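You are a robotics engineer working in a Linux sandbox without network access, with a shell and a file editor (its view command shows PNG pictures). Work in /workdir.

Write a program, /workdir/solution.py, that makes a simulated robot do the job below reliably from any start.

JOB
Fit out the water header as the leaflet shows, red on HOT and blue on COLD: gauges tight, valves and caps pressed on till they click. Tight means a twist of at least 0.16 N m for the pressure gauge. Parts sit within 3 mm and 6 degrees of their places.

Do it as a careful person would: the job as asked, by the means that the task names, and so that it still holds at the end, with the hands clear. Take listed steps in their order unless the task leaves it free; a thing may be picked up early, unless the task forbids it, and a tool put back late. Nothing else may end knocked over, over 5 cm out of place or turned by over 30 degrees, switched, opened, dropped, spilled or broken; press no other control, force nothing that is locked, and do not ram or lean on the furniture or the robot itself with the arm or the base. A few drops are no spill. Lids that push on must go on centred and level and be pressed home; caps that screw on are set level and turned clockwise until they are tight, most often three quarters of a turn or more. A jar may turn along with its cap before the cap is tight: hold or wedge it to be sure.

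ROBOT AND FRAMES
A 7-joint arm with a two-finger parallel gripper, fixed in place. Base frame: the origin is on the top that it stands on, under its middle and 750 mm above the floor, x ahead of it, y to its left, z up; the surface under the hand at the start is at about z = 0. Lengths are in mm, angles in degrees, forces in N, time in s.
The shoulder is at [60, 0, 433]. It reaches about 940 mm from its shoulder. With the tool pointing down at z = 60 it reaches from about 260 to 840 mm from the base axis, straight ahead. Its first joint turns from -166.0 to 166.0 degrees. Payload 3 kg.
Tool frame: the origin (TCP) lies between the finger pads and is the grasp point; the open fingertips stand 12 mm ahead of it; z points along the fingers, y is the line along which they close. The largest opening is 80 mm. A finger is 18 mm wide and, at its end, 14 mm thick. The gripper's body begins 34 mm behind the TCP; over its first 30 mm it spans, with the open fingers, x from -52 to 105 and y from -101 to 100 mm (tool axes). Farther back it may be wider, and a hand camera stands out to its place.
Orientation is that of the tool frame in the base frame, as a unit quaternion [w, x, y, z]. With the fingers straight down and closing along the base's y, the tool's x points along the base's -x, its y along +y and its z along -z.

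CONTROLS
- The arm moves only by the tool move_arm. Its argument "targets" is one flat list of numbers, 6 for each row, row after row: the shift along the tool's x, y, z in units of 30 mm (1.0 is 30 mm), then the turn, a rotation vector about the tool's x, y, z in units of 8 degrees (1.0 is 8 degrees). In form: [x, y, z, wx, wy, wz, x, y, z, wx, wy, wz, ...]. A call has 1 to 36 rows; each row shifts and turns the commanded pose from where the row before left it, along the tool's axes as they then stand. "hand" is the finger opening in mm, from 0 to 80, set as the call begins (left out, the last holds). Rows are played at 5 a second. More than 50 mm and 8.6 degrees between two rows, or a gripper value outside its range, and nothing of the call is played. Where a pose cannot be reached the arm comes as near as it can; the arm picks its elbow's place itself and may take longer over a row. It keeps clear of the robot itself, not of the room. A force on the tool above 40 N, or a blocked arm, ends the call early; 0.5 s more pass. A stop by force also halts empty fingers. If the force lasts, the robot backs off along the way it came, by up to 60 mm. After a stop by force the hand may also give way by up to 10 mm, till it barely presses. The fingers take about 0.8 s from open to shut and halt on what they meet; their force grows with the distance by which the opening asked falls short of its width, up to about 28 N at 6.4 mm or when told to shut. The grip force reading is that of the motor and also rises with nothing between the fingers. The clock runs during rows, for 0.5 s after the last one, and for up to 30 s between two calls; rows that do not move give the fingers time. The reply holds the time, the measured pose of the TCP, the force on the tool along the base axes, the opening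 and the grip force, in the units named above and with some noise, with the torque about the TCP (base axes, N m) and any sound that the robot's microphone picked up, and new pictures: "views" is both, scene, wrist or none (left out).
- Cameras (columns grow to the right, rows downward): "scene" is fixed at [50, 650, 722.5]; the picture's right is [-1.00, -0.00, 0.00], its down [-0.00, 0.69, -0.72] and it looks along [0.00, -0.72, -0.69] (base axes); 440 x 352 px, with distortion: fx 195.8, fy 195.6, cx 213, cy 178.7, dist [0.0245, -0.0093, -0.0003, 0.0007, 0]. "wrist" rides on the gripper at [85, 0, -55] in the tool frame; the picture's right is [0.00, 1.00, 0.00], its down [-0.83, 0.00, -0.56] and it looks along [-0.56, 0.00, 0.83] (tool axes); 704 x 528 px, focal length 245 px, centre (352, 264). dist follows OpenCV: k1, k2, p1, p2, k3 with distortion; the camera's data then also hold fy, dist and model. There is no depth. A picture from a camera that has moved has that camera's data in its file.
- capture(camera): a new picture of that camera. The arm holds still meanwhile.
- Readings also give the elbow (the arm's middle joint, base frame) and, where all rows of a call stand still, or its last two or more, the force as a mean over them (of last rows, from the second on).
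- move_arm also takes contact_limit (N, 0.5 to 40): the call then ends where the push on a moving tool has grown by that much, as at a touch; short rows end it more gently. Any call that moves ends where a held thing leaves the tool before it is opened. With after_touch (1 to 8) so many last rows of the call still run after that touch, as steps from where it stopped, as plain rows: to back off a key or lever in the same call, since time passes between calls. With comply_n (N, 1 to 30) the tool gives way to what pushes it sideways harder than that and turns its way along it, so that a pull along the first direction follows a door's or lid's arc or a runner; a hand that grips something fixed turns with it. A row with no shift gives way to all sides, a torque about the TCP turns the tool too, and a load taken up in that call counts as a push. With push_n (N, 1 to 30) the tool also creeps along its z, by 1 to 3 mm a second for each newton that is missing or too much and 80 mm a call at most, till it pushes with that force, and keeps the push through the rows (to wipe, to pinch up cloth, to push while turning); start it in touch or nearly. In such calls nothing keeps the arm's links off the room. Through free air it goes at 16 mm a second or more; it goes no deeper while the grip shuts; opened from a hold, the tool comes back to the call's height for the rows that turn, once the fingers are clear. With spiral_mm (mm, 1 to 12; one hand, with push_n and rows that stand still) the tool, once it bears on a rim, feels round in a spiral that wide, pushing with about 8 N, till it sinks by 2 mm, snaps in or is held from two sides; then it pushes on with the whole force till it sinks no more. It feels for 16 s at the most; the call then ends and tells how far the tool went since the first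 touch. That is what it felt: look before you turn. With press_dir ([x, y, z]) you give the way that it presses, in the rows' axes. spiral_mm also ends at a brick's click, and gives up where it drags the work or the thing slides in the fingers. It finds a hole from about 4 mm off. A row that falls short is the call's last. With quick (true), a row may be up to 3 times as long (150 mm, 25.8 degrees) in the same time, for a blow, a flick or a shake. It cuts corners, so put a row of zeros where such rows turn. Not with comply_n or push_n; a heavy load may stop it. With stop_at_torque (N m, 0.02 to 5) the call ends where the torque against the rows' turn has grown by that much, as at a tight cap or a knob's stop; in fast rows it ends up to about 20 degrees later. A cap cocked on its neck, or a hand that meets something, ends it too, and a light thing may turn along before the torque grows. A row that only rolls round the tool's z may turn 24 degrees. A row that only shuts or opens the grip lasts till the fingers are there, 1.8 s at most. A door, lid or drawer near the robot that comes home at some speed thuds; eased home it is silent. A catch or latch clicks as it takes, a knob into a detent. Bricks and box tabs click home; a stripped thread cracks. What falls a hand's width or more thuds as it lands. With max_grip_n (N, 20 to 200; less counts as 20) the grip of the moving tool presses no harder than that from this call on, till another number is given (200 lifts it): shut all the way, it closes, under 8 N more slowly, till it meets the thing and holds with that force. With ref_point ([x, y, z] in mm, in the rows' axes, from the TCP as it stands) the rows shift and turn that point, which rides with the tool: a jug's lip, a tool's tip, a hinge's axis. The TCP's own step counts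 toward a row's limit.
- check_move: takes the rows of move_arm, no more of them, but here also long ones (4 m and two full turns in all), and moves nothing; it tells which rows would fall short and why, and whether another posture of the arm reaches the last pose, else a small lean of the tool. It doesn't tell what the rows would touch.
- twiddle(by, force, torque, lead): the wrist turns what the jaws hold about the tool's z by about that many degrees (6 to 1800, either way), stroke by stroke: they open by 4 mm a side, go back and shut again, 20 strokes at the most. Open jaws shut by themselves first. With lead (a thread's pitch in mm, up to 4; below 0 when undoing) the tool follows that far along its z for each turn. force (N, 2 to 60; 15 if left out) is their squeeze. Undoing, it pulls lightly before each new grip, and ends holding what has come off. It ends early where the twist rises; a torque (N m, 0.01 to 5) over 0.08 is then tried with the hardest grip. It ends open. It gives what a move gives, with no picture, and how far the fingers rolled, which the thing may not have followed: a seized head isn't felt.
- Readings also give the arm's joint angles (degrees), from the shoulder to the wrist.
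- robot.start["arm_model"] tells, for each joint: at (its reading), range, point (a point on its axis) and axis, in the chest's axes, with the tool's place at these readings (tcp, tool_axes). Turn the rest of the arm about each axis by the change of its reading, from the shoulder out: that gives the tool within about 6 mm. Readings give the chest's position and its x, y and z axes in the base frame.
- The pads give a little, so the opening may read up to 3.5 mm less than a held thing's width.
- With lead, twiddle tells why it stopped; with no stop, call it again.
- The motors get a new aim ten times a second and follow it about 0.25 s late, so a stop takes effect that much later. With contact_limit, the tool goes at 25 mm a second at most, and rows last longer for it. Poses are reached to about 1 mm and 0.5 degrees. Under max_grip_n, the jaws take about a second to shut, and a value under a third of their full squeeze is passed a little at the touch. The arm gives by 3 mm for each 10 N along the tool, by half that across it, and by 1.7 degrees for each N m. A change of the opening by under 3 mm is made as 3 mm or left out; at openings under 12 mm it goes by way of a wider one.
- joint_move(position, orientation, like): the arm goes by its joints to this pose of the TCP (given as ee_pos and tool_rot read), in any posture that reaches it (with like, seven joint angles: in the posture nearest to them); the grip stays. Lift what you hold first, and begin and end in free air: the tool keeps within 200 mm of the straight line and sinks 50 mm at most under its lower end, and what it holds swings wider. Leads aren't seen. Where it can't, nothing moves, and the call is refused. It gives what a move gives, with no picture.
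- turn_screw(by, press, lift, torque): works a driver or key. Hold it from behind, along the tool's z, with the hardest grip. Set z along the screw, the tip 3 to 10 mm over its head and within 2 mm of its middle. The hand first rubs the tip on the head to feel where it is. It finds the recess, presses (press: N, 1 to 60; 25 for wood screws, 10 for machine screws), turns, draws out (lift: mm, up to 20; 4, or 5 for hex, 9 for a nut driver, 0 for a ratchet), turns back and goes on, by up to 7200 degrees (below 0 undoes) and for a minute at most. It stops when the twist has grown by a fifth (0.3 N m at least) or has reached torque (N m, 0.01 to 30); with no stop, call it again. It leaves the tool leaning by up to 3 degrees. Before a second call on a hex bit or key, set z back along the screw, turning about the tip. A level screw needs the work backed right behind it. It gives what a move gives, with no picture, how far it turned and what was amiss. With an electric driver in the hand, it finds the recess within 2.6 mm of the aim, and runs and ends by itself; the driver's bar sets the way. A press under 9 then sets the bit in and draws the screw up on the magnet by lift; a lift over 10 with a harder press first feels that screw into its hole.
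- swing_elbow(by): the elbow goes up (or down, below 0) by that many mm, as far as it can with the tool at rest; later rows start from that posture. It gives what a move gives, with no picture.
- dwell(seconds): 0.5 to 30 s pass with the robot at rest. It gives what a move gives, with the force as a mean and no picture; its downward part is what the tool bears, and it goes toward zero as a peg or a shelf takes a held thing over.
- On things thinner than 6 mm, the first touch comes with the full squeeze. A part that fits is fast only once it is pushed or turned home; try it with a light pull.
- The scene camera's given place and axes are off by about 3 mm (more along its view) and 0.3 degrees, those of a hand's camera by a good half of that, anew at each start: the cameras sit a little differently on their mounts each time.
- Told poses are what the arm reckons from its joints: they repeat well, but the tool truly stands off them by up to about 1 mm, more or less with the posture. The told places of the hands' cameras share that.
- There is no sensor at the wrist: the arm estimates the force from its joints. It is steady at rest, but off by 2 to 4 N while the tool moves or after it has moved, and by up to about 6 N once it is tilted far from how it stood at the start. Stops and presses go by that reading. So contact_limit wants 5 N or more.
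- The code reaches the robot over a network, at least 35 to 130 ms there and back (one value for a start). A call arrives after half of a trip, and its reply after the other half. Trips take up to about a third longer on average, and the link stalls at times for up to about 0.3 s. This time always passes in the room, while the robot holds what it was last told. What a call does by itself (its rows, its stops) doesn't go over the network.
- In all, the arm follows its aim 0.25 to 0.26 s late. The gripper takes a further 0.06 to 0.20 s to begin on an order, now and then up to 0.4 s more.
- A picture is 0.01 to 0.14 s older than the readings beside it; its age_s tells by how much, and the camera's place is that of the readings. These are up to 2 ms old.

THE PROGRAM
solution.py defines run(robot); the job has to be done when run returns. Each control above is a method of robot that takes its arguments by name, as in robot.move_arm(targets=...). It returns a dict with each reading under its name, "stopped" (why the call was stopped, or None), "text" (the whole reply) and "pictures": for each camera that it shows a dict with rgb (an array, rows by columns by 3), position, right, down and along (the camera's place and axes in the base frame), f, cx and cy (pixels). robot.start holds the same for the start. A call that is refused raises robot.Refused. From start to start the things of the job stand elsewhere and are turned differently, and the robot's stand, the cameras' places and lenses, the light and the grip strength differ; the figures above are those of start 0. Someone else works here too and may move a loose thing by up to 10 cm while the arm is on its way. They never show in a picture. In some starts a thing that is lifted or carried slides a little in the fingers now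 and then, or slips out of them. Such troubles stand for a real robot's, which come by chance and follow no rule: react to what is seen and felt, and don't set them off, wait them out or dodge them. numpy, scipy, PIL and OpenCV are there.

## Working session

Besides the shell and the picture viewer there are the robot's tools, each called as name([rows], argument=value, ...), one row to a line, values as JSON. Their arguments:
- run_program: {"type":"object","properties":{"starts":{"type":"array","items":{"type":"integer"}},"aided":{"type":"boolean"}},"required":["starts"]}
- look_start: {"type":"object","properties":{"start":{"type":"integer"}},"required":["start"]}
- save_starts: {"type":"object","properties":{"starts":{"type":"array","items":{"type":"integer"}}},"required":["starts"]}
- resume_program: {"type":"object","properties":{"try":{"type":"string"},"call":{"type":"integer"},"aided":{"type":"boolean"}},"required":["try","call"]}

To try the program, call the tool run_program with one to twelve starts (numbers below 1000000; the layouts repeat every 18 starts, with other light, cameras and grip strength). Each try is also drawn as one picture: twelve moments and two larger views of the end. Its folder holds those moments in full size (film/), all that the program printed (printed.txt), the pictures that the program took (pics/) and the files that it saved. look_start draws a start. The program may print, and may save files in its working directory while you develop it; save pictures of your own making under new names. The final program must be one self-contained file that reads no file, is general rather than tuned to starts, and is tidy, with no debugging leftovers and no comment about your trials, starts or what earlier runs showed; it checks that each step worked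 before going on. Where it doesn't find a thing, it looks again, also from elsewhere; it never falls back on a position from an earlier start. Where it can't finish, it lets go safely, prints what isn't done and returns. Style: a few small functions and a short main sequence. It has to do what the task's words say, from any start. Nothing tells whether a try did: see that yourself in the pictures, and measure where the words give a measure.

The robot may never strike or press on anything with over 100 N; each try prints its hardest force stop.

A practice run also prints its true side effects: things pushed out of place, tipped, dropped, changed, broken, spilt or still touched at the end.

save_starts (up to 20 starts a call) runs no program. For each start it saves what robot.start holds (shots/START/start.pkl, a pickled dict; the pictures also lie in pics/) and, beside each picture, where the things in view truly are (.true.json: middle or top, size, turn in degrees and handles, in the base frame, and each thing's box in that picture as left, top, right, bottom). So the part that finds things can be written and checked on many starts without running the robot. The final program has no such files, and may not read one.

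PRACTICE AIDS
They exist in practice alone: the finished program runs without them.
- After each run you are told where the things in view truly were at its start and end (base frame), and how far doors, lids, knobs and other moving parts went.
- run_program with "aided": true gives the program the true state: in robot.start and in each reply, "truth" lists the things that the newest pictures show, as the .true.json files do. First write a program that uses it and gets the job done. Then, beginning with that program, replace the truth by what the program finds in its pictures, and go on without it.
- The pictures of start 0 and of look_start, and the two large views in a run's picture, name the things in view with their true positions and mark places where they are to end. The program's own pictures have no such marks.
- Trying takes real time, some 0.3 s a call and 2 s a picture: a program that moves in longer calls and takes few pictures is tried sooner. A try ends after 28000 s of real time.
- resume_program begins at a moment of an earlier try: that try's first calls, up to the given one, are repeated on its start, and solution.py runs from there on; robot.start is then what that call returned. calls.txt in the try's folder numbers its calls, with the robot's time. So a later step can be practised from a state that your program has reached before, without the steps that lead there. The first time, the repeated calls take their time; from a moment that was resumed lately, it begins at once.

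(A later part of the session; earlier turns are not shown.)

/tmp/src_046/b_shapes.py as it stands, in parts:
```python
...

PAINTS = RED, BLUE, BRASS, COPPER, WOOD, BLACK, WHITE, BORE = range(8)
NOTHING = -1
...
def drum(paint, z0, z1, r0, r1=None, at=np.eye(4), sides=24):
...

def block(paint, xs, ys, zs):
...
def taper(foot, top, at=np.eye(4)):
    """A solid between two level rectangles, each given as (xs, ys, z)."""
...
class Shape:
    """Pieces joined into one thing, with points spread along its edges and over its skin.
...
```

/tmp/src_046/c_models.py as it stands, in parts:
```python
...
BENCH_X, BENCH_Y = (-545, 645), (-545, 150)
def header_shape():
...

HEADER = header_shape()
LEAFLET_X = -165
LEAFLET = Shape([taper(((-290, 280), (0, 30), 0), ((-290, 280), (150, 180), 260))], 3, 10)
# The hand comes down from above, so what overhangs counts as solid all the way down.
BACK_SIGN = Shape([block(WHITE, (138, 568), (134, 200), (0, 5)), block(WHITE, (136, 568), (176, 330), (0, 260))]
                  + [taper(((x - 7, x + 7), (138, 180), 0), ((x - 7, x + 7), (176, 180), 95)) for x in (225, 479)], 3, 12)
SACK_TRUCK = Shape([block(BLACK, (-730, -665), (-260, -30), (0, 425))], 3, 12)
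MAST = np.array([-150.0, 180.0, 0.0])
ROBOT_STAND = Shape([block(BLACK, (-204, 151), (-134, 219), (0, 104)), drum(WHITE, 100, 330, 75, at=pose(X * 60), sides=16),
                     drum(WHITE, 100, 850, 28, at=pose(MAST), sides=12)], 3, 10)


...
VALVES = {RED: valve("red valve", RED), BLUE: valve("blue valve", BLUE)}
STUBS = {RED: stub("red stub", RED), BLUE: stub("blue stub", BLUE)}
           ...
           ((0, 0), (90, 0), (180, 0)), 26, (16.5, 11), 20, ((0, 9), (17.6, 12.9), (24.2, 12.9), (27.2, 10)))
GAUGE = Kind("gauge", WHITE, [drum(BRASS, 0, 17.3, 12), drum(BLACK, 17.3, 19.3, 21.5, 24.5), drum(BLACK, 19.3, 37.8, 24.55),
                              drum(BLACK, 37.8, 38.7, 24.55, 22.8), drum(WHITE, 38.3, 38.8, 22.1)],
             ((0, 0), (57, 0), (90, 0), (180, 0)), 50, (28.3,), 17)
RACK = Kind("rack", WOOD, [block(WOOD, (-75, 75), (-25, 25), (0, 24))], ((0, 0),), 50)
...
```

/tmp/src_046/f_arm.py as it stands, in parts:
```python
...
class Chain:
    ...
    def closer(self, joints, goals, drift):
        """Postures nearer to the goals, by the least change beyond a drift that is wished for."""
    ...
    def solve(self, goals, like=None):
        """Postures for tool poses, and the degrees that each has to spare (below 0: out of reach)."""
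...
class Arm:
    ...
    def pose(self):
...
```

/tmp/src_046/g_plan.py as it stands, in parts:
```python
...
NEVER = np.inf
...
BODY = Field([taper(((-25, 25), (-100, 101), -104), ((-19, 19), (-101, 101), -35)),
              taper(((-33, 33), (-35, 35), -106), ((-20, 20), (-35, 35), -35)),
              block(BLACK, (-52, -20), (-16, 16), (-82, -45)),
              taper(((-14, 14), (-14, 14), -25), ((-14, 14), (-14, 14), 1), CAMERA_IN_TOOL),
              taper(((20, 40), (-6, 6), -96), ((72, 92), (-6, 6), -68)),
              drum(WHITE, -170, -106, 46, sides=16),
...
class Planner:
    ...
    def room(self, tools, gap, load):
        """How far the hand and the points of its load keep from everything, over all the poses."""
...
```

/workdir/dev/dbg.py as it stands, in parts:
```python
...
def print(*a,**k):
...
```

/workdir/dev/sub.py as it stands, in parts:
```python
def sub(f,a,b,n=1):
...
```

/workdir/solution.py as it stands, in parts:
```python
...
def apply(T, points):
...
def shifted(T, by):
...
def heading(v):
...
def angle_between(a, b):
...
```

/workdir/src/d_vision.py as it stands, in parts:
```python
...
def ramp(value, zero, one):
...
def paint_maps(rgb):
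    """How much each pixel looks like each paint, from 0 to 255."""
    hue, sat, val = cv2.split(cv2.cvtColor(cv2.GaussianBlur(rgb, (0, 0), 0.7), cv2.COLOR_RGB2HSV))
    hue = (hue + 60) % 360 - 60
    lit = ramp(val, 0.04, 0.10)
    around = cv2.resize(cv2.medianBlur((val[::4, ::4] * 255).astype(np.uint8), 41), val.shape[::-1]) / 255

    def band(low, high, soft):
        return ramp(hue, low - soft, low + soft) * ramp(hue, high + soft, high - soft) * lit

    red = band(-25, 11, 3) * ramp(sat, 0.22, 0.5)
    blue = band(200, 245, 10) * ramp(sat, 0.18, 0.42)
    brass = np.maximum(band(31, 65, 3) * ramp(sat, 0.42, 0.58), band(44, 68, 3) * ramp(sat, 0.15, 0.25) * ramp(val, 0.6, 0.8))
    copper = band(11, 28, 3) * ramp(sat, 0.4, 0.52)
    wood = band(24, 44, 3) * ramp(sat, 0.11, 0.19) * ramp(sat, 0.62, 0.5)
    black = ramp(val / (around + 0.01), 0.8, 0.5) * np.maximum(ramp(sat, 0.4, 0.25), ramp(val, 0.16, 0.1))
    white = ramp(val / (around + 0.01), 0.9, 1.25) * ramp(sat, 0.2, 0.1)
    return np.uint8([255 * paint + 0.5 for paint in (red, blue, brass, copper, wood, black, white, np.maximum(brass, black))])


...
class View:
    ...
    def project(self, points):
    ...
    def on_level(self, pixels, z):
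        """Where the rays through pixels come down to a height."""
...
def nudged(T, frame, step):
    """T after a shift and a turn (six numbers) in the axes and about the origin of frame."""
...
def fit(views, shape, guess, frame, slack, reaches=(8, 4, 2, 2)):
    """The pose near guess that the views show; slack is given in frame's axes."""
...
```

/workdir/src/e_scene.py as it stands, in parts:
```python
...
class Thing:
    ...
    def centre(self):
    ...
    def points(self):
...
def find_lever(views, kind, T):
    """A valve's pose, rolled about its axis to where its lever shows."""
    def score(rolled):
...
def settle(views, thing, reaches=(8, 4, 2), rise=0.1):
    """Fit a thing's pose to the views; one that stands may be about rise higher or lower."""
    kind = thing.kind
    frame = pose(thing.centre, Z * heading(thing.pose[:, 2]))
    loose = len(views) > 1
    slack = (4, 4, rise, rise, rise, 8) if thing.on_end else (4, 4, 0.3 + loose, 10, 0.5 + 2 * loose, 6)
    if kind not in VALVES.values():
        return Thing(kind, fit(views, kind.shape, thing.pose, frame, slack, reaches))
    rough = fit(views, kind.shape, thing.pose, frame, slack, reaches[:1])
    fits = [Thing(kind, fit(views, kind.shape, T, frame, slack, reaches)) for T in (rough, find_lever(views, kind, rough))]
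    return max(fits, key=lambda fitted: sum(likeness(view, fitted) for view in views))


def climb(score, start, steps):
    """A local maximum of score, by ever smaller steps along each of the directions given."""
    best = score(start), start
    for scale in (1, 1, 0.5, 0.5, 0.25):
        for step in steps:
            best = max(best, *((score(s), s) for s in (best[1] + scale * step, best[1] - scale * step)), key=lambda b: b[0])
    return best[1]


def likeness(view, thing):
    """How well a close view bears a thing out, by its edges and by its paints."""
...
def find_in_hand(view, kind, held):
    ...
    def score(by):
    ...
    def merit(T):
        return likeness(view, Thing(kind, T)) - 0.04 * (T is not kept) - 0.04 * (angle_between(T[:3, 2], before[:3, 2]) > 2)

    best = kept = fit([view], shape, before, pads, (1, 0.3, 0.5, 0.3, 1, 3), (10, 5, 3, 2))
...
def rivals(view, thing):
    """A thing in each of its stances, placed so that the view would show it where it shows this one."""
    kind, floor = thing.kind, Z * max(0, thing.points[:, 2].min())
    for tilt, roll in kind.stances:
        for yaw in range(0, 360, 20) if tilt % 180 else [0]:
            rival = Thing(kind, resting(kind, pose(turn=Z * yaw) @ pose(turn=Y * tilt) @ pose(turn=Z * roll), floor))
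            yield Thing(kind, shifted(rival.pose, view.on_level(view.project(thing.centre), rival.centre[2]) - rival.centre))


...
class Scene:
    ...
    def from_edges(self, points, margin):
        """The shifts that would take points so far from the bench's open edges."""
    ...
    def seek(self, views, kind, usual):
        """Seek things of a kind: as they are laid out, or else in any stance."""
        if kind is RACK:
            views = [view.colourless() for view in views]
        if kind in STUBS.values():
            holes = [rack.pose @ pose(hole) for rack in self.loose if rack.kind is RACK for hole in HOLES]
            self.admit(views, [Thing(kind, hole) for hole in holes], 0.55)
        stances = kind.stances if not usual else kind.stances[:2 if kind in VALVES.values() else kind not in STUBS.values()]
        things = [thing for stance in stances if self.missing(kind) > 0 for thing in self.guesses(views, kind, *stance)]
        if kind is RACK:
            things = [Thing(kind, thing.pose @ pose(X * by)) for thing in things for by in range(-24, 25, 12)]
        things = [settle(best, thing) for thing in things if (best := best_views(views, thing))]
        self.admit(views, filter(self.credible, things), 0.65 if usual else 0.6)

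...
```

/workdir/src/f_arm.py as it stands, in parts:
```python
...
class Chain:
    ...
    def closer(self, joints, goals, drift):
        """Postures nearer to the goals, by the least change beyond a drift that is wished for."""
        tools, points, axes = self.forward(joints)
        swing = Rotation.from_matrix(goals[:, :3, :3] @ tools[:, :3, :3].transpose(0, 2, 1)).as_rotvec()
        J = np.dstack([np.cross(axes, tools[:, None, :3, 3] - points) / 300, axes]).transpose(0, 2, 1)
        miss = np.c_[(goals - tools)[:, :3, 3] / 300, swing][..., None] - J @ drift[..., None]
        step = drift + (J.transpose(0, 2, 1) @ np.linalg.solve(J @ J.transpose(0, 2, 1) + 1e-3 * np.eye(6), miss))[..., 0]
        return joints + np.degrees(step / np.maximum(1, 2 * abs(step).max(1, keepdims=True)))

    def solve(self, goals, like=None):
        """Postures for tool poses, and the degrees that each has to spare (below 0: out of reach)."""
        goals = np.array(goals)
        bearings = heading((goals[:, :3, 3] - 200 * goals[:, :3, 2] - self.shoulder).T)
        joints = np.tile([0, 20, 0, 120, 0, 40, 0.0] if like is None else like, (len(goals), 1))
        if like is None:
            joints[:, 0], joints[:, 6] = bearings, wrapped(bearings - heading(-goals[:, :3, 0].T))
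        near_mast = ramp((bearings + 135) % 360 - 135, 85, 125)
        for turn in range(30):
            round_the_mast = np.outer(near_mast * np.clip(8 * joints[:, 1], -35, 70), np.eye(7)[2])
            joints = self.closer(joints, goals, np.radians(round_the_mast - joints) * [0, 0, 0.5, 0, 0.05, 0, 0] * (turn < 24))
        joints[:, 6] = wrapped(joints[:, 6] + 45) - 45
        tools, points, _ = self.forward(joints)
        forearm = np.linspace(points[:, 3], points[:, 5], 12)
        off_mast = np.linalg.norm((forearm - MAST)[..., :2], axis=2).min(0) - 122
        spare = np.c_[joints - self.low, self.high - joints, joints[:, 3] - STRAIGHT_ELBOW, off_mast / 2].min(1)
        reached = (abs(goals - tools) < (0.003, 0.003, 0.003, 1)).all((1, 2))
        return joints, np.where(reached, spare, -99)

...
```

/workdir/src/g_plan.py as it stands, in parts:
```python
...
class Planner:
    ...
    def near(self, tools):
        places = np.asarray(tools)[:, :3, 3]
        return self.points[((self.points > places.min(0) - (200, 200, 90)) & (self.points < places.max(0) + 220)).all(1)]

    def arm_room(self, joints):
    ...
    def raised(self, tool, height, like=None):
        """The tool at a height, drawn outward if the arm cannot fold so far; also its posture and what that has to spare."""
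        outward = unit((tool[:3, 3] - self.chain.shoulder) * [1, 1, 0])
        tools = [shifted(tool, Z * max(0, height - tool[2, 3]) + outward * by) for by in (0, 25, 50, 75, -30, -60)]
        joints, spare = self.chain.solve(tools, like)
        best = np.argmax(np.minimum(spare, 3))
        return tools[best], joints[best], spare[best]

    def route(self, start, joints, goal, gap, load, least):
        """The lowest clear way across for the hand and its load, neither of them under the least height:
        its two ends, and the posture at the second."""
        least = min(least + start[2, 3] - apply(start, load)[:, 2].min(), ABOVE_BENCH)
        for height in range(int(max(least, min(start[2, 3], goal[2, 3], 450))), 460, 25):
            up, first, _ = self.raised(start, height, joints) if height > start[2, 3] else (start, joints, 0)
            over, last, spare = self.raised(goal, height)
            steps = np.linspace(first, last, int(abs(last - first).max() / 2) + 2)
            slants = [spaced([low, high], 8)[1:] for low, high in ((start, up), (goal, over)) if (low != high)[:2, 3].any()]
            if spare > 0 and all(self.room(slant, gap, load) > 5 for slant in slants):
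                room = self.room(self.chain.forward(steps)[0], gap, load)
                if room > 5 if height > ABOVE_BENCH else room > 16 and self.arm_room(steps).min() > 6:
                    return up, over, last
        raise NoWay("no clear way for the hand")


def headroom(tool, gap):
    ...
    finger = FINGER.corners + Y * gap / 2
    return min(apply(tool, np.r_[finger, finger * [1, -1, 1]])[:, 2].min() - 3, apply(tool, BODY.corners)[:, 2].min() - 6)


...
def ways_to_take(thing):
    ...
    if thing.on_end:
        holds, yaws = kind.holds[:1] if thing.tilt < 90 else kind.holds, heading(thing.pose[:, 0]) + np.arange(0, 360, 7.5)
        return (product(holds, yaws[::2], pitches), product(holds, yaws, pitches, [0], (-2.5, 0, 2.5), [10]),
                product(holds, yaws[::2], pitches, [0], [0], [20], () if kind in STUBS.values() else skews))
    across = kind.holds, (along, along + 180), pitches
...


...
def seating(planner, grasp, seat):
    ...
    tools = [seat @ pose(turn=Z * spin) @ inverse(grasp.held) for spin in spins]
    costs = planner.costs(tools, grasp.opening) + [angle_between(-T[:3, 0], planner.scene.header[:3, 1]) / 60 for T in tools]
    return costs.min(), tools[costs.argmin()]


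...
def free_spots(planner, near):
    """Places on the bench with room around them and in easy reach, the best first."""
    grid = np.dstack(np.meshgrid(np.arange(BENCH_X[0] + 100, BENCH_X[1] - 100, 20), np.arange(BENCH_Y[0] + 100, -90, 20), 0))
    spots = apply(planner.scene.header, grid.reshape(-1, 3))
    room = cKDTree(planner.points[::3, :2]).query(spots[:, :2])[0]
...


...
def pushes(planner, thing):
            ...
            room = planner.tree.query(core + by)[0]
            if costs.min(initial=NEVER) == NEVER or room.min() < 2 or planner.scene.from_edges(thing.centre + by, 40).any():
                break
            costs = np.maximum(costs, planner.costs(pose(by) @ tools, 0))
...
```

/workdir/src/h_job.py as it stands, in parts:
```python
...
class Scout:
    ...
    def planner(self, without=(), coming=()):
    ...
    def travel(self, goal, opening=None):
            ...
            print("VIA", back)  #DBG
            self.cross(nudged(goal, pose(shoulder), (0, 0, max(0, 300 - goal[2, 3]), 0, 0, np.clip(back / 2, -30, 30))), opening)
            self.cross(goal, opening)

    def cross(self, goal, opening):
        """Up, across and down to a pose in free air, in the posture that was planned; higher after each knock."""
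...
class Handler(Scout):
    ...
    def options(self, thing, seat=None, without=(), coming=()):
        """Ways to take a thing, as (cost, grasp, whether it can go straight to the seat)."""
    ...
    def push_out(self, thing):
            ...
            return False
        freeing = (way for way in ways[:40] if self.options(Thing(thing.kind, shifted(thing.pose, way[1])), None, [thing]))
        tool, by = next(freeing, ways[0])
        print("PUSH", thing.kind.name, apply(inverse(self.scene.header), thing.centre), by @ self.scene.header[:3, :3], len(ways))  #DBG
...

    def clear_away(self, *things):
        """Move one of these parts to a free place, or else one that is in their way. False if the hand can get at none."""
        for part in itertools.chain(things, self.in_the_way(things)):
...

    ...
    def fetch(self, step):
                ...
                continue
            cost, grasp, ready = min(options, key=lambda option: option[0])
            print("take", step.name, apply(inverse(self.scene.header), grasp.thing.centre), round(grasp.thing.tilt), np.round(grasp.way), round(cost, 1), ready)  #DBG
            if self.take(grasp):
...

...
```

```bash
cd /workdir; python3 - <<'E'
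exec(open('/workdir/dev/sub.py').read())
sub('src/b_shapes.py','PAINTS = RED, BLUE, BRASS','RED, BLUE, BRASS')
sub('src/c_models.py','''BACK_SIGN = Shape([block(WHITE, (138, 568), (134, 200), (0, 5)), block(WHITE, (136, 568), (176, 330), (0, 260))]
                  + [taper(((x - 7, x + 7), (138, 180), 0), ((x - 7, x + 7), (176, 180), 95)) for x in (225, 479)], 3, 12)
''','''BACK_SIGN = Shape([block(WHITE, (138, 568), (134, 200), (0, 5)), block(WHITE, (136, 568), (176, 330), (0, 260)),
                   taper(((218, 232), (138, 180), 0), ((218, 232), (176, 180), 95)),
                   taper(((472, 486), (138, 180), 0), ((472, 486), (176, 180), 95))], 3, 12)
''')
sub('src/c_models.py','''(0, 104)), drum(WHITE, 100, 330, 75, at=pose(X * 60), sides=16),
''','''(0, 104)),
                     drum(WHITE, 100, 330, 75, at=pose(X * 60), sides=16),
''')
sub('src/c_models.py','''drum(BLACK, 17.3, 19.3, 21.5, 24.5), drum(BLACK, 19.3, 37.8, 24.55),
                              drum(BLACK, 37.8, 38.7, 24.55, 22.8), drum(WHITE, 38.3, 38.8, 22.1)],''','''drum(BLACK, 17.3, 19.3, 21.5, 24.5),
                              drum(BLACK, 19.3, 37.8, 24.55), drum(BLACK, 37.8, 38.7, 24.55, 22.8),
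                              drum(WHITE, 38.3, 38.8, 22.1)],''')
sub('src/c_models.py','''LEAFLET_X = -165
LEAFLET = ''','''# Room that the hand keeps out of. It comes down from above, so what overhangs counts as solid all the way down.
LEAFLET_X = -165
LEAFLET = ''')
sub('src/c_models.py','''# The hand comes down from above, so what overhangs counts as solid all the way down.
BACK''','''BACK''')
sub('src/c_models.py','''HEADER = header_shape()
''','''HEADER = header_shape()

''')
sub('src/d_vision.py','''ramp(sat, 0.42, 0.58), band(44,''','''ramp(sat, 0.42, 0.58),
                       band(44,''')
sub('src/d_vision.py','''    return np.uint8([255 * paint + 0.5 for paint in (red, blue, brass, copper, wood, black, white, np.maximum(brass, black))])
''','''    bore = np.maximum(brass, black)
    return np.uint8([255 * paint + 0.5 for paint in (red, blue, brass, copper, wood, black, white, bore)])
''')
sub('src/e_scene.py','''    fits = [Thing(kind, fit(views, kind.shape, T, frame, slack, reaches)) for T in (rough, find_lever(views, kind, rough))]
''','''    starts = rough, find_lever(views, kind, rough)
    fits = [Thing(kind, fit(views, kind.shape, T, frame, slack, reaches)) for T in starts]
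''')
sub('src/e_scene.py','''            best = max(best, *((score(s), s) for s in (best[1] + scale * step, best[1] - scale * step)), key=lambda b: b[0])
''','''            beside = best[1] + scale * step, best[1] - scale * step
            best = max(best, *((score(s), s) for s in beside), key=lambda scored: scored[0])
''')
sub('src/e_scene.py','''        return likeness(view, Thing(kind, T)) - 0.04 * (T is not kept) - 0.04 * (angle_between(T[:3, 2], before[:3, 2]) > 2)
''','''        swung = angle_between(T[:3, 2], before[:3, 2]) > 2
        return likeness(view, Thing(kind, T)) - 0.04 * (T is not kept) - 0.04 * swung
''')
sub('src/e_scene.py','''            yield Thing(kind, shifted(rival.pose, view.on_level(view.project(thing.centre), rival.centre[2]) - rival.centre))
''','''            centre = view.on_level(view.project(thing.centre), rival.centre[2])
            yield Thing(kind, shifted(rival.pose, centre - rival.centre))
''')
sub('src/e_scene.py','''        stances = kind.stances if not usual else kind.stances[:2 if kind in VALVES.values() else kind not in STUBS.values()]
''','''        laid_out = 2 if kind in VALVES.values() else 0 if kind in STUBS.values() else 1
        stances = kind.stances[:laid_out] if usual else kind.stances
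''')
sub('src/f_arm.py','''        step = drift + (J.transpose(0, 2, 1) @ np.linalg.solve(J @ J.transpose(0, 2, 1) + 1e-3 * np.eye(6), miss))[..., 0]
''','''        transposed = J.transpose(0, 2, 1)
        step = drift + (transposed @ np.linalg.solve(J @ transposed + 1e-3 * np.eye(6), miss))[..., 0]
''')
sub('src/f_arm.py','''            joints = self.closer(joints, goals, np.radians(round_the_mast - joints) * [0, 0, 0.5, 0, 0.05, 0, 0] * (turn < 24))
''','''            drift = np.radians(round_the_mast - joints) * [0, 0, 0.5, 0, 0.05, 0, 0] * (turn < 24)
            joints = self.closer(joints, goals, drift)
''')
sub('src/g_plan.py','''        return self.points[((self.points > places.min(0) - (200, 200, 90)) & (self.points < places.max(0) + 220)).all(1)]
''','''        low, high = places.min(0) - (200, 200, 90), places.max(0) + 220
        return self.points[((self.points > low) & (self.points < high)).all(1)]
''')
sub('src/g_plan.py','''"""The tool at a height, drawn outward if the arm cannot fold so far; also its posture and what that has to spare."""''','''"""The tool at a height, drawn outward if the arm cannot fold so far, its posture and the degrees to spare."""''')
sub('src/g_plan.py','''for low, high in ((start, up), (goal, over)) if (low''','''for low, high in ((start, up), (goal, over))
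                      if (low''')
sub('src/g_plan.py','''    return min(apply(tool, np.r_[finger, finger * [1, -1, 1]])[:, 2].min() - 3, apply(tool, BODY.corners)[:, 2].min() - 6)
''','''    fingers = np.r_[finger, finger * [1, -1, 1]]
    return min(apply(tool, fingers)[:, 2].min() - 3, apply(tool, BODY.corners)[:, 2].min() - 6)
''')
sub('src/g_plan.py','''        holds, yaws = kind.holds[:1] if thing.tilt < 90 else kind.holds, heading(thing.pose[:, 0]) + np.arange(0, 360, 7.5)
''','''        holds = kind.holds[:1] if thing.tilt < 90 else kind.holds
        yaws = heading(thing.pose[:, 0]) + np.arange(0, 360, 7.5)
''')
sub('src/g_plan.py','''    costs = planner.costs(tools, grasp.opening) + [angle_between(-T[:3, 0], planner.scene.header[:3, 1]) / 60 for T in tools]
''','''    turns = [angle_between(-T[:3, 0], planner.scene.header[:3, 1]) / 60 for T in tools]
    costs = planner.costs(tools, grasp.opening) + turns
''')
sub('src/g_plan.py','''    grid = np.dstack(np.meshgrid(np.arange(BENCH_X[0] + 100, BENCH_X[1] - 100, 20), np.arange(BENCH_Y[0] + 100, -90, 20), 0))
''','''    xs, ys = np.arange(BENCH_X[0] + 100, BENCH_X[1] - 100, 20), np.arange(BENCH_Y[0] + 100, -90, 20)
    grid = np.dstack(np.meshgrid(xs, ys, 0))
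''')
sub('src/g_plan.py','''            if costs.min(initial=NEVER) == NEVER or room.min() < 2 or planner.scene.from_edges(thing.centre + by, 40).any():
''','''            at_edge = planner.scene.from_edges(thing.centre + by, 40).any()
            if costs.min(initial=NEVER) == NEVER or room.min() < 2 or at_edge:
''')
sub('src/h_job.py','''            self.cross(nudged(goal, pose(shoulder), (0, 0, max(0, 300 - goal[2, 3]), 0, 0, np.clip(back / 2, -30, 30))), opening)
''','''            aside = (0, 0, max(0, 300 - goal[2, 3]), 0, 0, np.clip(back / 2, -30, 30))
            self.cross(nudged(goal, pose(shoulder), aside), opening)
''')
sub('src/h_job.py','''        freeing = (way for way in ways[:40] if self.options(Thing(thing.kind, shifted(thing.pose, way[1])), None, [thing]))
''','''        freeing = ((tool, by) for tool, by in ways[:40]
                   if self.options(Thing(thing.kind, shifted(thing.pose, by)), without=[thing]))
''')
sub('src/h_job.py','''"""Move one of these parts to a free place, or else one that is in their way. False if the hand can get at none."""''','''"""Move one of these parts to a free place, or else one in their way. False if the hand can get at none."""''')
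sub('src/h_job.py','''            cost, grasp, ready = min(options''','''            _, grasp, ready = min(options''')
sub('src/h_job.py','''np.round(grasp.way), round(cost, 1), ready)''','''np.round(grasp.way), round(_, 1), ready)''')
E
grep -n PAINTS src/* dev/dbg.py dev/lib.py; ./build.sh final; awk 'length($0)>120 {print FNR": "$0}' solution.py; OMP_NUM_THREADS=1 python3 -c "
import time; t=time.time()
import solution; print(time.time()-t)"; grep -n "DBG\|open(\|pickle\|start [0-9]" solution.py; cat dev/t87.py
```

```text
1895 solution.py
1.5720763206481934
exec(open('/workdir/dev/lib.py').read())
import io,contextlib,collections,time
# survey again, offline
for d in sorted(glob.glob(f'/workdir/runs/{sys.argv[1]}_*')):
    run=d.split('/')[-1]; P=runlog(run); H,mount,grey,loose,_=pickle.load(open(d+'/survey.pkl','rb'))
    n=next(i for i,p in enumerate(P) if p['loose']); k=next(i for i,p in enumerate(P) if p['header'] is not None)
    V=[View(loadpic(p['file']),p['gap'],grey,mount) for p in P[k-6:n]]
    S=Scene(H,np.eye(4)); f=io.StringIO(); t0=time.time()
    with contextlib.redirect_stdout(f): S.update(V)
    E=[l.split() for l in f.getvalue().splitlines() if 'edges' in l]
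    ex=[t.kind.name for t in S.loose if not any(a==t.kind.name and np.linalg.norm(Thing(t.kind,T).centre-t.centre)<4 for a,T in loose)]
    print(run,len(S.loose),len(loose),ex,round(time.time()-t0),sorted((float(e[-2]),float(e[-3]),e[-4]) for e in E)[:3],flush=True)
```

run_program(starts=[5017,5018,5019,5020,5021,5022,5023,5024,5025,5026])

```text
start 5017: the program ran to its end; ended at 1209 s after 709 calls; force stops 0; side effects: none; picture: runs/048_start5017/film.png
truly, at the start (base frame, mm): red pipe stub middle [390.0, 221.0, 45.0], turned -46.0 degrees; red pipe stub middle [355.0, 257.0, 45.0], turned -46.0 degrees; red pipe stub middle [321.0, 293.0, 45.0], turned -46.0 degrees; blue pipe stub middle [739.0, -135.0, 45.0], turned -48.0 degrees; blue pipe stub middle [772.0, -172.0, 45.0], turned -48.0 degrees; blue pipe stub middle [806.0, -209.0, 45.0], turned -48.0 degrees; red valve middle [435.0, 301.0, 11.0], turned 147.0 degrees; test cap middle [396.0, -31.0, 14.0], turned -132.0 degrees; red valve middle [115.0, 334.0, 11.0], turned -48.0 degrees; test cap middle [260.0, 427.0, 14.0], turned 4.0 degrees; red valve middle [297.0, 90.0, 11.0], turned 34.0 degrees; test cap middle [244.0, 238.0, 14.0], turned -169.0 degrees; blue valve middle [549.0, -225.0, 11.0], turned 95.0 degrees; test cap middle [665.0, -351.0, 14.0], turned -17.0 degrees; blue valve middle [738.0, -404.0, 11.0], turned -124.0 degrees; test cap middle [661.0, -150.0, 14.0], turned -92.0 degrees
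truly, at the end (base frame, mm): red pipe stub middle [500.0, 182.0, 134.0], turned 11.0 degrees; red pipe stub middle [606.0, 76.0, 134.0], turned 18.0 degrees; red pipe stub middle [552.0, 129.0, 134.0], turned 20.0 degrees; blue pipe stub middle [440.0, 123.0, 134.0], turned -136.0 degrees; blue pipe stub middle [493.0, 70.0, 134.0], turned -51.0 degrees; blue pipe stub middle [546.0, 17.0, 134.0], turned -24.0 degrees; red valve middle [602.0, 72.0, 85.0], turned -45.0 degrees; test cap middle [440.0, 123.0, 170.0], turned -73.0 degrees; red valve middle [549.0, 125.0, 85.0], turned -44.0 degrees; test cap middle [500.0, 182.0, 170.0], turned 41.0 degrees; red valve middle [496.0, 178.0, 85.0], turned -46.0 degrees; test cap middle [493.0, 70.0, 170.0], turned -176.0 degrees; blue valve middle [489.0, 65.0, 85.0], turned -46.0 degrees; test cap middle [552.0, 129.0, 170.0], turned 31.0 degrees; blue valve middle [543.0, 12.0, 85.0], turned -44.0 degrees; test cap middle [606.0, 76.0, 170.0], turned -19.0 degrees
All parts are fitted.

start 5018: the program ran to its end; ended at 1564 s after 933 calls; force stops 0; side effects: none; picture: runs/048_start5018/film.png
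truly, at the start (base frame, mm): red pipe stub middle [366.0, 265.0, 45.0], turned -46.0 degrees; red pipe stub middle [332.0, 301.0, 45.0], turned -46.0 degrees; red pipe stub middle [297.0, 337.0, 45.0], turned -46.0 degrees; blue pipe stub middle [734.0, -3.0, 45.0], turned -47.0 degrees; blue pipe stub middle [768.0, -39.0, 45.0], turned -47.0 degrees; blue pipe stub middle [802.0, -76.0, 45.0], turned -47.0 degrees; red valve middle [337.0, 111.0, 11.0], turned -97.0 degrees; test cap middle [183.0, 317.0, 14.0], turned -90.0 degrees; red valve middle [331.0, 428.0, 11.0], turned -128.0 degrees; test cap middle [392.0, 1.0, 14.0], turned 21.0 degrees; red valve middle [400.0, 342.0, 11.0], turned -165.0 degrees; test cap middle [142.0, 235.0, 14.0], turned 36.0 degrees; blue valve middle [378.0, -121.0, 11.0], turned -140.0 degrees; test cap middle [572.0, -126.0, 14.0], turned 162.0 degrees; blue valve middle [627.0, -302.0, 11.0], turned 171.0 degrees; test cap middle [702.0, -268.0, 14.0], turned 32.0 degrees
truly, at the end (base frame, mm): red pipe stub middle [571.0, 111.0, 134.0], turned 13.0 degrees; red pipe stub middle [465.0, 217.0, 134.0], turned -91.0 degrees; red pipe stub middle [518.0, 165.0, 134.0], turned -76.0 degrees; blue pipe stub middle [406.0, 158.0, 134.0], turned -15.0 degrees; blue pipe stub middle [459.0, 105.0, 134.0], turned -18.0 degrees; blue pipe stub middle [512.0, 52.0, 134.0], turned -46.0 degrees; red valve middle [461.0, 213.0, 85.0], turned -44.0 degrees; test cap middle [572.0, 112.0, 170.0], turned 96.0 degrees; red valve middle [514.0, 160.0, 85.0], turned -45.0 degrees; test cap middle [460.0, 105.0, 170.0], turned -12.0 degrees; red valve middle [567.0, 107.0, 85.0], turned -44.0 degrees; test cap middle [513.0, 52.0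, 170.0], turned 73.0 degrees; blue valve middle [454.0, 101.0, 85.0], turned -44.0 degrees; test cap middle [406.0, 158.0, 170.0], turned 104.0 degrees; blue valve middle [401.0, 154.0, 85.0], turned -45.0 degrees; test cap middle [518.0, 165.0, 170.0], turned 28.0 degrees
The gauge on COLD: the gauge sits askew in the fingers.
The red valve on HOT outlet 1: the part slipped out of the fingers.
The blue valve on COLD outlet 3: the part slipped out of the fingers.
The blue valve on COLD outlet 3: the part slipped out of the fingers.
All parts are fitted.

start 5019: the program ran to its end; ended at 1491 s after 914 calls; force stops 0; side effects: none; picture: runs/048_start5019/film.png
truly, at the start (base frame, mm): red pipe stub middle [429.0, 41.0, 45.0], turned -93.0 degrees; red pipe stub middle [431.0, 91.0, 45.0], turned -93.0 degrees; red pipe stub middle [433.0, 140.0, 45.0], turned -93.0 degrees; blue pipe stub middle [440.0, -425.0, 45.0], turned -89.0 degrees; blue pipe stub middle [441.0, -475.0, 45.0], turned -89.0 degrees; blue pipe stub middle [442.0, -525.0, 45.0], turned -89.0 degrees; red valve middle [512.0, 36.0, 11.0], turned 44.0 degrees; test cap middle [321.0, -230.0, 14.0], turned -120.0 degrees; red valve middle [219.0, -111.0, 11.0], turned -166.0 degrees; test cap middle [286.0, 52.0, 14.0], turned 28.0 degrees; red valve middle [332.0, -70.0, 14.0], turned -21.0 degrees; test cap middle [355.0, 170.0, 14.0], turned 165.0 degrees; blue valve middle [480.0, -600.0, 11.0], turned -179.0 degrees; test cap middle [337.0, -472.0, 14.0], turned -86.0 degrees; blue valve middle [234.0, -303.0, 11.0], turned 67.0 degrees; test cap middle [395.0, -663.0, 14.0], turned -6.0 degrees
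truly, at the end (base frame, mm): red pipe stub middle [482.0, -225.0, 134.0], turned -43.0 degrees; red pipe stub middle [482.0, -76.0, 134.0], turned -134.0 degrees; blue pipe stub middle [399.0, -75.0, 134.0], turned 20.0 degrees; blue pipe stub middle [399.0, -225.0, 134.0], turned 19.0 degrees; red valve middle [476.0, -150.0, 85.0], turned -90.0 degrees; test cap middle [399.0, -225.0, 170.0], turned -126.0 degrees; red valve middle [476.0, -75.0, 85.0], turned -89.0 degrees; test cap middle [399.0, -150.0, 170.0], turned -27.0 degrees; red valve middle [476.0, -225.0, 85.0], turned -90.0 degrees; test cap middle [399.0, -75.0, 170.0], turned 52.0 degrees; blue valve middle [392.0, -150.0, 85.0], turned -90.0 degrees; test cap middle [482.0, -76.0, 170.0], turned -84.0 degrees; blue valve middle [392.0, -75.0, 85.0], turned -88.0 degrees; test cap middle [483.0, -150.0, 170.0], turned 79.0 degrees; blue valve middle [392.0, -225.0, 85.0], turned -90.0 degrees; test cap middle [483.0, -225.0, 170.0], turned -66.0 degrees
The red valve on HOT outlet 3: a move fell short.
The blue valve on COLD outlet 1: the part slipped out of the fingers.
The blue valve on COLD outlet 1: the part slipped out of the fingers.
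The blue valve on COLD outlet 1: the part slipped out of the fingers.
The blue valve on COLD outlet 2: the part slipped out of the fingers.
The cap on HOT outlet 3: the part slipped out of the fingers.
All parts are fitted.

start 5020: the program ran to its end; ended at 1360 s after 792 calls; force stops 0; side effects: none; picture: runs/048_start5020/film.png
truly, at the start (base frame, mm): red pipe stub middle [233.0, 280.0, 45.0], turned -55.0 degrees; red pipe stub middle [205.0, 321.0, 45.0], turned -55.0 degrees; red pipe stub middle [176.0, 362.0, 45.0], turned -55.0 degrees; blue pipe stub middle [581.0, -31.0, 45.0], turned -52.0 degrees; blue pipe stub middle [612.0, -71.0, 45.0], turned -52.0 degrees; blue pipe stub middle [643.0, -110.0, 45.0], turned -52.0 degrees; red valve middle [13.0, 426.0, 11.0], turned 55.0 degrees; test cap middle [251.0, -55.0, 14.0], turned 68.0 degrees; red valve middle [296.0, 365.0, 11.0], turned 143.0 degrees; test cap middle [20.0, 324.0, 14.0], turned -10.0 degrees; red valve middle [188.0, 117.0, 11.0], turned -83.0 degrees; test cap middle [79.0, 447.0, 14.0], turned -100.0 degrees; blue valve middle [700.0, -212.0, 11.0], turned 127.0 degrees; test cap middle [345.0, 23.0, 14.0], turned -61.0 degrees; blue valve middle [763.0, -121.0, 11.0], turned 156.0 degrees; test cap middle [514.0, -293.0, 14.0], turned -11.0 degrees
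truly, at the end (base frame, mm): red pipe stub middle [464.0, 147.0, 134.0], turned -104.0 degrees; red pipe stub middle [411.0, 200.0, 134.0], turned -15.0 degrees; red pipe stub middle [358.0, 252.0, 134.0], turned 135.0 degrees; blue pipe stub middle [299.0, 193.0, 134.0], turned -132.0 degrees; blue pipe stub middle [352.0, 141.0, 134.0], turned -148.0 degrees; blue pipe stub middle [405.0, 87.0, 134.0], turned -150.0 degrees; red valve middle [354.0, 248.0, 85.0], turned -44.0 degrees; test cap middle [352.0, 141.0, 170.0], turned 165.0 degrees; red valve middle [407.0, 195.0, 85.0], turned -44.0 degrees; test cap middle [299.0, 193.0, 170.0], turned -92.0 degrees; red valve middle [460.0, 143.0, 85.0], turned -44.0 degrees; test cap middle [411.0, 200.0, 170.0], turned -83.0 degrees; blue valve middle [348.0, 136.0, 85.0], turned -44.0 degrees; test cap middle [405.0, 87.0, 170.0], turned -17.0 degrees; blue valve middle [295.0, 189.0, 85.0], turned -44.0 degrees; test cap middle [358.0, 252.0, 170.0], turned -16.0 degrees
All parts are fitted.

start 5021: the program ran to its end; ended at 1196 s after 697 calls; force stops 0; side effects: none; picture: runs/048_start5021/film.png
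truly, at the start (base frame, mm): red pipe stub middle [435.0, -50.0, 45.0], turned -90.0 degrees; red pipe stub middle [435.0, 0.0, 45.0], turned -90.0 degrees; red pipe stub middle [435.0, 50.0, 45.0], turned -90.0 degrees; blue pipe stub middle [447.0, -531.0, 45.0], turned -71.0 degrees; blue pipe stub middle [463.0, -579.0, 45.0], turned -71.0 degrees; blue pipe stub middle [479.0, -626.0, 45.0], turned -71.0 degrees; red valve middle [305.0, 19.0, 11.0], turned 76.0 degrees; test cap middle [311.0, -285.0, 14.0], turned -72.0 degrees; red valve middle [228.0, -136.0, 11.0], turned -176.0 degrees; test cap middle [492.0, -94.0, 14.0], turned 8.0 degrees; red valve middle [330.0, -213.0, 12.0], turned -41.0 degrees; test cap middle [304.0, -51.0, 14.0], turned -24.0 degrees; blue valve middle [300.0, -602.0, 11.0], turned -109.0 degrees; test cap middle [212.0, -346.0, 14.0], turned -162.0 degrees; blue valve middle [289.0, -467.0, 11.0], turned -88.0 degrees; test cap middle [287.0, -404.0, 14.0], turned -168.0 degrees
truly, at the end (base frame, mm): red pipe stub middle [482.0, -250.0, 134.0], turned -180.0 degrees; red pipe stub middle [481.0, -325.0, 134.0], turned 162.0 degrees; red pipe stub middle [482.0, -175.0, 134.0], turned 149.0 degrees; blue pipe stub middle [398.0, -175.0, 134.0], turned 1.0 degrees; blue pipe stub middle [398.0, -251.0, 134.0], turned -62.0 degrees; blue pipe stub middle [398.0, -325.0, 134.0], turned -65.0 degrees; red valve middle [476.0, -175.0, 85.0], turned -91.0 degrees; test cap middle [398.0, -175.0, 170.0], turned -63.0 degrees; red valve middle [476.0, -325.0, 85.0], turned -89.0 degrees; test cap middle [398.0, -251.0, 170.0], turned 99.0 degrees; red valve middle [476.0, -250.0, 85.0], turned -90.0 degrees; test cap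 middle [398.0, -325.0, 170.0], turned -86.0 degrees; blue valve middle [392.0, -250.0, 85.0], turned -91.0 degrees; test cap middle [482.0, -250.0, 170.0], turned 152.0 degrees; blue valve middle [392.0, -325.0, 85.0], turned -90.0 degrees; test cap middle [481.0, -325.0, 170.0], turned -149.0 degrees
The cap on HOT outlet 2: the part slipped out of the fingers.
All parts are fitted.

start 5022: the program ran to its end; ended at 1446 s after 812 calls; force stops 0; side effects: none; picture: runs/048_start5022/film.png
truly, at the start (base frame, mm): red pipe stub middle [168.0, 206.0, 45.0], turned -54.0 degrees; red pipe stub middle [138.0, 247.0, 45.0], turned -54.0 degrees; red pipe stub middle [108.0, 287.0, 45.0], turned -54.0 degrees; blue pipe stub middle [613.0, -141.0, 45.0], turned -49.0 degrees; blue pipe stub middle [645.0, -179.0, 45.0], turned -49.0 degrees; blue pipe stub middle [678.0, -217.0, 45.0], turned -49.0 degrees; red valve middle [290.0, -40.0, 11.0], turned 161.0 degrees; test cap middle [-44.0, 380.0, 14.0], turned -163.0 degrees; red valve middle [368.0, 22.0, 11.0], turned -43.0 degrees; test cap middle [303.0, 236.0, 14.0], turned 136.0 degrees; red valve middle [107.0, 422.0, 11.0], turned -120.0 degrees; test cap middle [259.0, 317.0, 14.0], turned -18.0 degrees; blue valve middle [649.0, -36.0, 11.0], turned -48.0 degrees; test cap middle [419.0, -134.0, 14.0], turned 32.0 degrees; blue valve middle [676.0, -342.0, 11.0], turned -168.0 degrees; test cap middle [436.0, -38.0, 14.0], turned -14.0 degrees
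truly, at the end (base frame, mm): red pipe stub middle [500.0, 112.0, 134.0], turned 91.0 degrees; red pipe stub middle [394.0, 218.0, 134.0], turned -87.0 degrees; blue pipe stub middle [388.0, 105.0, 135.0], turned -135.0 degrees; blue pipe stub middle [335.0, 158.0, 134.0], turned -149.0 degrees; blue pipe stub middle [442.0, 52.0, 134.0], turned -134.0 degrees; red valve middle [496.0, 107.0, 85.0], turned -46.0 degrees; test cap middle [335.0, 159.0, 170.0], turned -89.0 degrees; red valve middle [443.0, 160.0, 85.0], turned -44.0 degrees; test cap middle [389.0, 106.0, 170.0], turned -140.0 degrees; red valve middle [390.0, 213.0, 85.0], turned -47.0 degrees; test cap middle [500.0, 112.0, 170.0], turned -172.0 degrees; blue valve middle [437.0, 48.0, 85.0], turned -44.0 degrees; test cap middle [447.0, 165.0, 170.0], turned 19.0 degrees; blue valve middle [384.0, 101.0, 85.0], turned -45.0 degrees; test cap middle [442.0, 51.0, 170.0], turned 27.0 degrees; blue valve middle [331.0, 154.0, 85.0], turned -45.0 degrees
The gauge on COLD: the part slipped out of the fingers.
The red valve on HOT outlet 3: the part slipped out of the fingers.
The cap on COLD outlet 1: the cap sits askew in the fingers.
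All parts are fitted.

start 5023: the program ran to its end; ended at 1392 s after 835 calls; force stops 0; side effects: none; picture: runs/048_start5023/film.png
truly, at the start (base frame, mm): red pipe stub middle [271.0, 188.0, 45.0], turned -70.0 degrees; red pipe stub middle [255.0, 235.0, 45.0], turned -70.0 degrees; red pipe stub middle [238.0, 282.0, 45.0], turned -70.0 degrees; blue pipe stub middle [614.0, -107.0, 45.0], turned -14.0 degrees; blue pipe stub middle [662.0, -119.0, 45.0], turned -14.0 degrees; blue pipe stub middle [711.0, -131.0, 45.0], turned -14.0 degrees; red valve middle [351.0, 65.0, 11.0], turned 16.0 degrees; test cap middle [148.0, 311.0, 14.0], turned -118.0 degrees; red valve middle [261.0, 459.0, 11.0], turned -163.0 degrees; test cap middle [300.0, 113.0, 14.0], turned 69.0 degrees; red valve middle [300.0, 361.0, 11.0], turned 19.0 degrees; test cap middle [377.0, 329.0, 14.0], turned 15.0 degrees; blue valve middle [447.0, -246.0, 11.0], turned 88.0 degrees; test cap middle [544.0, -397.0, 14.0], turned -176.0 degrees; blue valve middle [731.0, -274.0, 11.0], turned -173.0 degrees; test cap middle [350.0, -115.0, 14.0], turned 81.0 degrees
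truly, at the end (base frame, mm): red pipe stub middle [536.0, 147.0, 134.0], turned -64.0 degrees; red pipe stub middle [482.0, 200.0, 134.0], turned -62.0 degrees; red pipe stub middle [428.0, 253.0, 134.0], turned -123.0 degrees; blue pipe stub middle [370.0, 194.0, 134.0], turned -90.0 degrees; blue pipe stub middle [423.0, 141.0, 134.0], turned -101.0 degrees; blue pipe stub middle [475.0, 87.0, 134.0], turned 11.0 degrees; red valve middle [425.0, 249.0, 85.0], turned -46.0 degrees; test cap middle [423.0, 142.0, 170.0], turned -82.0 degrees; red valve middle [531.0, 143.0, 85.0], turned -45.0 degrees; test cap middle [428.0, 253.0, 170.0], turned 108.0 degrees; red valve middle [478.0, 195.0, 85.0], turned -44.0 degrees; test cap middle [475.0, 88.0, 170.0], turned 109.0 degrees; blue valve middle [419.0, 136.0, 85.0], turned -47.0 degrees; test cap middle [536.0, 148.0, 170.0], turned -100.0 degrees; blue valve middle [366.0, 189.0, 85.0], turned -46.0 degrees; test cap middle [371.0, 194.0, 170.0], turned 67.0 degrees
The blue valve on COLD outlet 2: the part slipped out of the fingers.
The red stub on HOT outlet 1: the red stub sits askew in the fingers.
The cap on HOT outlet 2: the part slipped out of the fingers.
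The cap on COLD outlet 2: the part slipped out of the fingers.
All parts are fitted.

start 5024: the program ran to its end; ended at 1418 s after 773 calls; force stops 0; side effects: none; picture: runs/048_start5024/film.png
truly, at the start (base frame, mm): red pipe stub middle [166.0, 449.0, 45.0], turned -45.0 degrees; red pipe stub middle [131.0, 484.0, 45.0], turned -45.0 degrees; red pipe stub middle [95.0, 520.0, 45.0], turned -45.0 degrees; blue pipe stub middle [508.0, 85.0, 45.0], turned -45.0 degrees; blue pipe stub middle [543.0, 50.0, 45.0], turned -45.0 degrees; blue pipe stub middle [579.0, 15.0, 45.0], turned -45.0 degrees; red valve middle [191.0, 206.0, 11.0], turned -109.0 degrees; test cap middle [42.0, 329.0, 14.0], turned -72.0 degrees; red valve middle [93.0, 632.0, 11.0], turned -87.0 degrees; test cap middle [244.0, 460.0, 14.0], turned 42.0 degrees; red valve middle [205.0, 524.0, 11.0], turned -90.0 degrees; test cap middle [-63.0, 400.0, 14.0], turned 99.0 degrees; blue valve middle [560.0, 156.0, 11.0], turned -46.0 degrees; test cap middle [373.0, 86.0, 14.0], turned 79.0 degrees; blue valve middle [698.0, 20.0, 11.0], turned -5.0 degrees; test cap middle [267.0, 90.0, 14.0], turned 77.0 degrees
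truly, at the end (base frame, mm): red pipe stub middle [288.0, 393.0, 134.0], turned -108.0 degrees; red pipe stub middle [341.0, 340.0, 134.0], turned -108.0 degrees; red pipe stub middle [394.0, 287.0, 134.0], turned -108.0 degrees; blue pipe stub middle [229.0, 335.0, 134.0], turned -164.0 degrees; blue pipe stub middle [281.0, 281.0, 134.0], turned -150.0 degrees; blue pipe stub middle [335.0, 228.0, 134.0], turned -149.0 degrees; red valve middle [390.0, 284.0, 85.0], turned -45.0 degrees; test cap middle [229.0, 335.0, 170.0], turned -172.0 degrees; red valve middle [284.0, 390.0, 85.0], turned -44.0 degrees; test cap middle [341.0, 340.0, 170.0], turned 101.0 degrees; red valve middle [337.0, 337.0, 85.0], turned -45.0 degrees; test cap middle [394.0, 287.0, 170.0], turned 102.0 degrees; blue valve middle [277.0, 277.0, 85.0], turned -46.0 degrees; test cap middle [281.0, 281.0, 170.0], turned 87.0 degrees; blue valve middle [330.0, 224.0, 85.0], turned -44.0 degrees; test cap middle [335.0, 228.0, 170.0], turned 38.0 degrees
The cap on HOT outlet 2: the fingers did not get hold of the cap.
All parts are fitted.

start 5025: the program ran to its end; ended at 1321 s after 781 calls; force stops 0; side effects: none; picture: runs/048_start5025/film.png
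truly, at the start (base frame, mm): red pipe stub middle [108.0, 277.0, 45.0], turned -22.0 degrees; red pipe stub middle [62.0, 295.0, 45.0], turned -22.0 degrees; red pipe stub middle [16.0, 314.0, 45.0], turned -22.0 degrees; blue pipe stub middle [470.0, 448.0, 45.0], turned -11.0 degrees; blue pipe stub middle [519.0, 438.0, 45.0], turned -11.0 degrees; blue pipe stub middle [568.0, 429.0, 45.0], turned -11.0 degrees; red valve middle [258.0, 265.0, 11.0], turned -129.0 degrees; test cap middle [-128.0, 371.0, 14.0], turned 98.0 degrees; red valve middle [15.0, 415.0, 11.0], turned 151.0 degrees; test cap middle [333.0, 310.0, 14.0], turned 100.0 degrees; red valve middle [-218.0, 403.0, 11.0], turned 97.0 degrees; test cap middle [-76.0, 395.0, 14.0], turned -128.0 degrees; blue valve middle [672.0, 327.0, 11.0], turned 156.0 degrees; test cap middle [496.0, 316.0, 14.0], turned 55.0 degrees; blue valve middle [521.0, 175.0, 11.0], turned -172.0 degrees; test cap middle [526.0, 249.0, 14.0], turned 29.0 degrees
truly, at the end (base frame, mm): red pipe stub middle [275.0, 482.0, 134.0], turned -17.0 degrees; red pipe stub middle [125.0, 482.0, 134.0], turned -18.0 degrees; blue pipe stub middle [125.0, 398.0, 134.0], turned -118.0 degrees; blue pipe stub middle [276.0, 398.0, 134.0], turned -17.0 degrees; red valve middle [200.0, 476.0, 85.0], turned -1.0 degrees; test cap middle [276.0, 398.0, 170.0], turned 48.0 degrees; red valve middle [275.0, 476.0, 85.0], turned -1.0 degrees; test cap middle [125.0, 398.0, 170.0], turned 108.0 degrees; red valve middle [125.0, 476.0, 85.0], turned -2.0 degrees; test cap middle [201.0, 399.0, 170.0], turned 131.0 degrees; blue valve middle [200.0, 392.0, 85.0], turned 0.0 degrees; test cap middle [201.0, 482.0, 170.0], turned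 132.0 degrees; blue valve middle [125.0, 392.0, 85.0], turned -1.0 degrees; test cap middle [126.0, 483.0, 170.0], turned 104.0 degrees; blue valve middle [275.0, 392.0, 85.0], turned 1.0 degrees; test cap middle [275.0, 482.0, 170.0], turned 140.0 degrees
The cap on HOT outlet 3: the cap sits askew in the fingers.
The cap on HOT outlet 3: the part slipped out of the fingers.
All parts are fitted.

start 5026: the program ran to its end; ended at 1672 s after 1061 calls; force stops 0; side effects: none; picture: runs/048_start5026/film.png
truly, at the start (base frame, mm): red pipe stub middle [392.0, 214.0, 45.0], turned -49.0 degrees; red pipe stub middle [359.0, 252.0, 45.0], turned -49.0 degrees; red pipe stub middle [326.0, 290.0, 45.0], turned -49.0 degrees; blue pipe stub middle [754.0, -78.0, 45.0], turned -38.0 degrees; blue pipe stub middle [793.0, -109.0, 45.0], turned -38.0 degrees; blue pipe stub middle [833.0, -139.0, 45.0], turned -38.0 degrees; red valve middle [328.0, -121.0, 11.0], turned 24.0 degrees; test cap middle [537.0, -58.0, 14.0], turned 34.0 degrees; red valve middle [154.0, 398.0, 11.0], turned 143.0 degrees; test cap middle [267.0, 58.0, 14.0], turned -7.0 degrees; red valve middle [388.0, 342.0, 11.0], turned 4.0 degrees; test cap middle [285.0, 133.0, 14.0], turned 9.0 degrees; blue valve middle [628.0, -211.0, 11.0], turned 58.0 degrees; test cap middle [495.0, -25.0, 14.0], turned -101.0 degrees; blue valve middle [684.0, -158.0, 11.0], turned 151.0 degrees; test cap middle [603.0, -371.0, 14.0], turned 171.0 degrees
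truly, at the end (base frame, mm): red pipe stub middle [606.0, 76.0, 134.0], turned 61.0 degrees; red pipe stub middle [553.0, 128.0, 134.0], turned -148.0 degrees; red pipe stub middle [500.0, 182.0, 134.0], turned 174.0 degrees; blue pipe stub middle [441.0, 122.0, 134.0], turned -141.0 degrees; blue pipe stub middle [494.0, 69.0, 134.0], turned -41.0 degrees; blue pipe stub middle [547.0, 16.0, 134.0], turned 63.0 degrees; red valve middle [496.0, 178.0, 85.0], turned -45.0 degrees; test cap middle [548.0, 16.0, 170.0], turned 76.0 degrees; red valve middle [549.0, 125.0, 85.0], turned -45.0 degrees; test cap middle [442.0, 122.0, 170.0], turned 41.0 degrees; red valve middle [602.0, 72.0, 85.0], turned -45.0 degrees; test cap middle [607.0, 75.0, 170.0], turned 5.0 degrees; blue valve middle [437.0, 118.0, 85.0], turned -45.0 degrees; test cap middle [494.0, 69.0, 170.0], turned -49.0 degrees; blue valve middle [543.0, 12.0, 85.0], turned -46.0 degrees; test cap middle [554.0, 128.0, 170.0], turned -135.0 degrees
The blue valve on COLD outlet 3: the part slipped out of the fingers.
The red stub on HOT outlet 1: the part slipped out of the fingers.
The red stub on HOT outlet 1: the part slipped out of the fingers.
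The red stub on HOT outlet 3: the fingers did not get hold of the red stub.
The red stub on HOT outlet 3: the fingers did not get hold of the red stub.
The red stub on HOT outlet 3: the fingers did not get hold of the red stub.
All parts are fitted.
```

```bash
cd /workdir; cmp solution.py runs/048_start5017/solution.py && echo same; python3 - <<'E'
from PIL import Image, ImageDraw
import glob,re
ds=sorted(glob.glob('runs/048_*'))
W=Image.new('RGB',(4*440,3*330))
for i,d in enumerate(ds):
    fs=sorted(glob.glob(d+'/pics/*wrist.png'),key=lambda f:int(re.findall(r'(\d+)_wrist',f)[0]))
    im=Image.open(fs[-1]).crop((120,90,520,390)).resize((440,330),Image.LANCZOS)
    ImageDraw.Draw(im).text((4,4),d[-4:],fill='yellow')
    W.paste(im,(440*(i%4),330*(i//4)))
W.save('view/a.png')
E
cat runs/048_start5026/printed.txt | head -20; ls runs/048_start5026
```

```text
same
The blue valve on COLD outlet 3: the part slipped out of the fingers.
The red stub on HOT outlet 1: the part slipped out of the fingers.
The red stub on HOT outlet 1: the part slipped out of the fingers.
The red stub on HOT outlet 3: the fingers did not get hold of the red stub.
The red stub on HOT outlet 3: the fingers did not get hold of the red stub.
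The red stub on HOT outlet 3: the fingers did not get hold of the red stub.
All parts are fitted.
calls.txt
film
film.png
pics
printed.txt
solution.py
```

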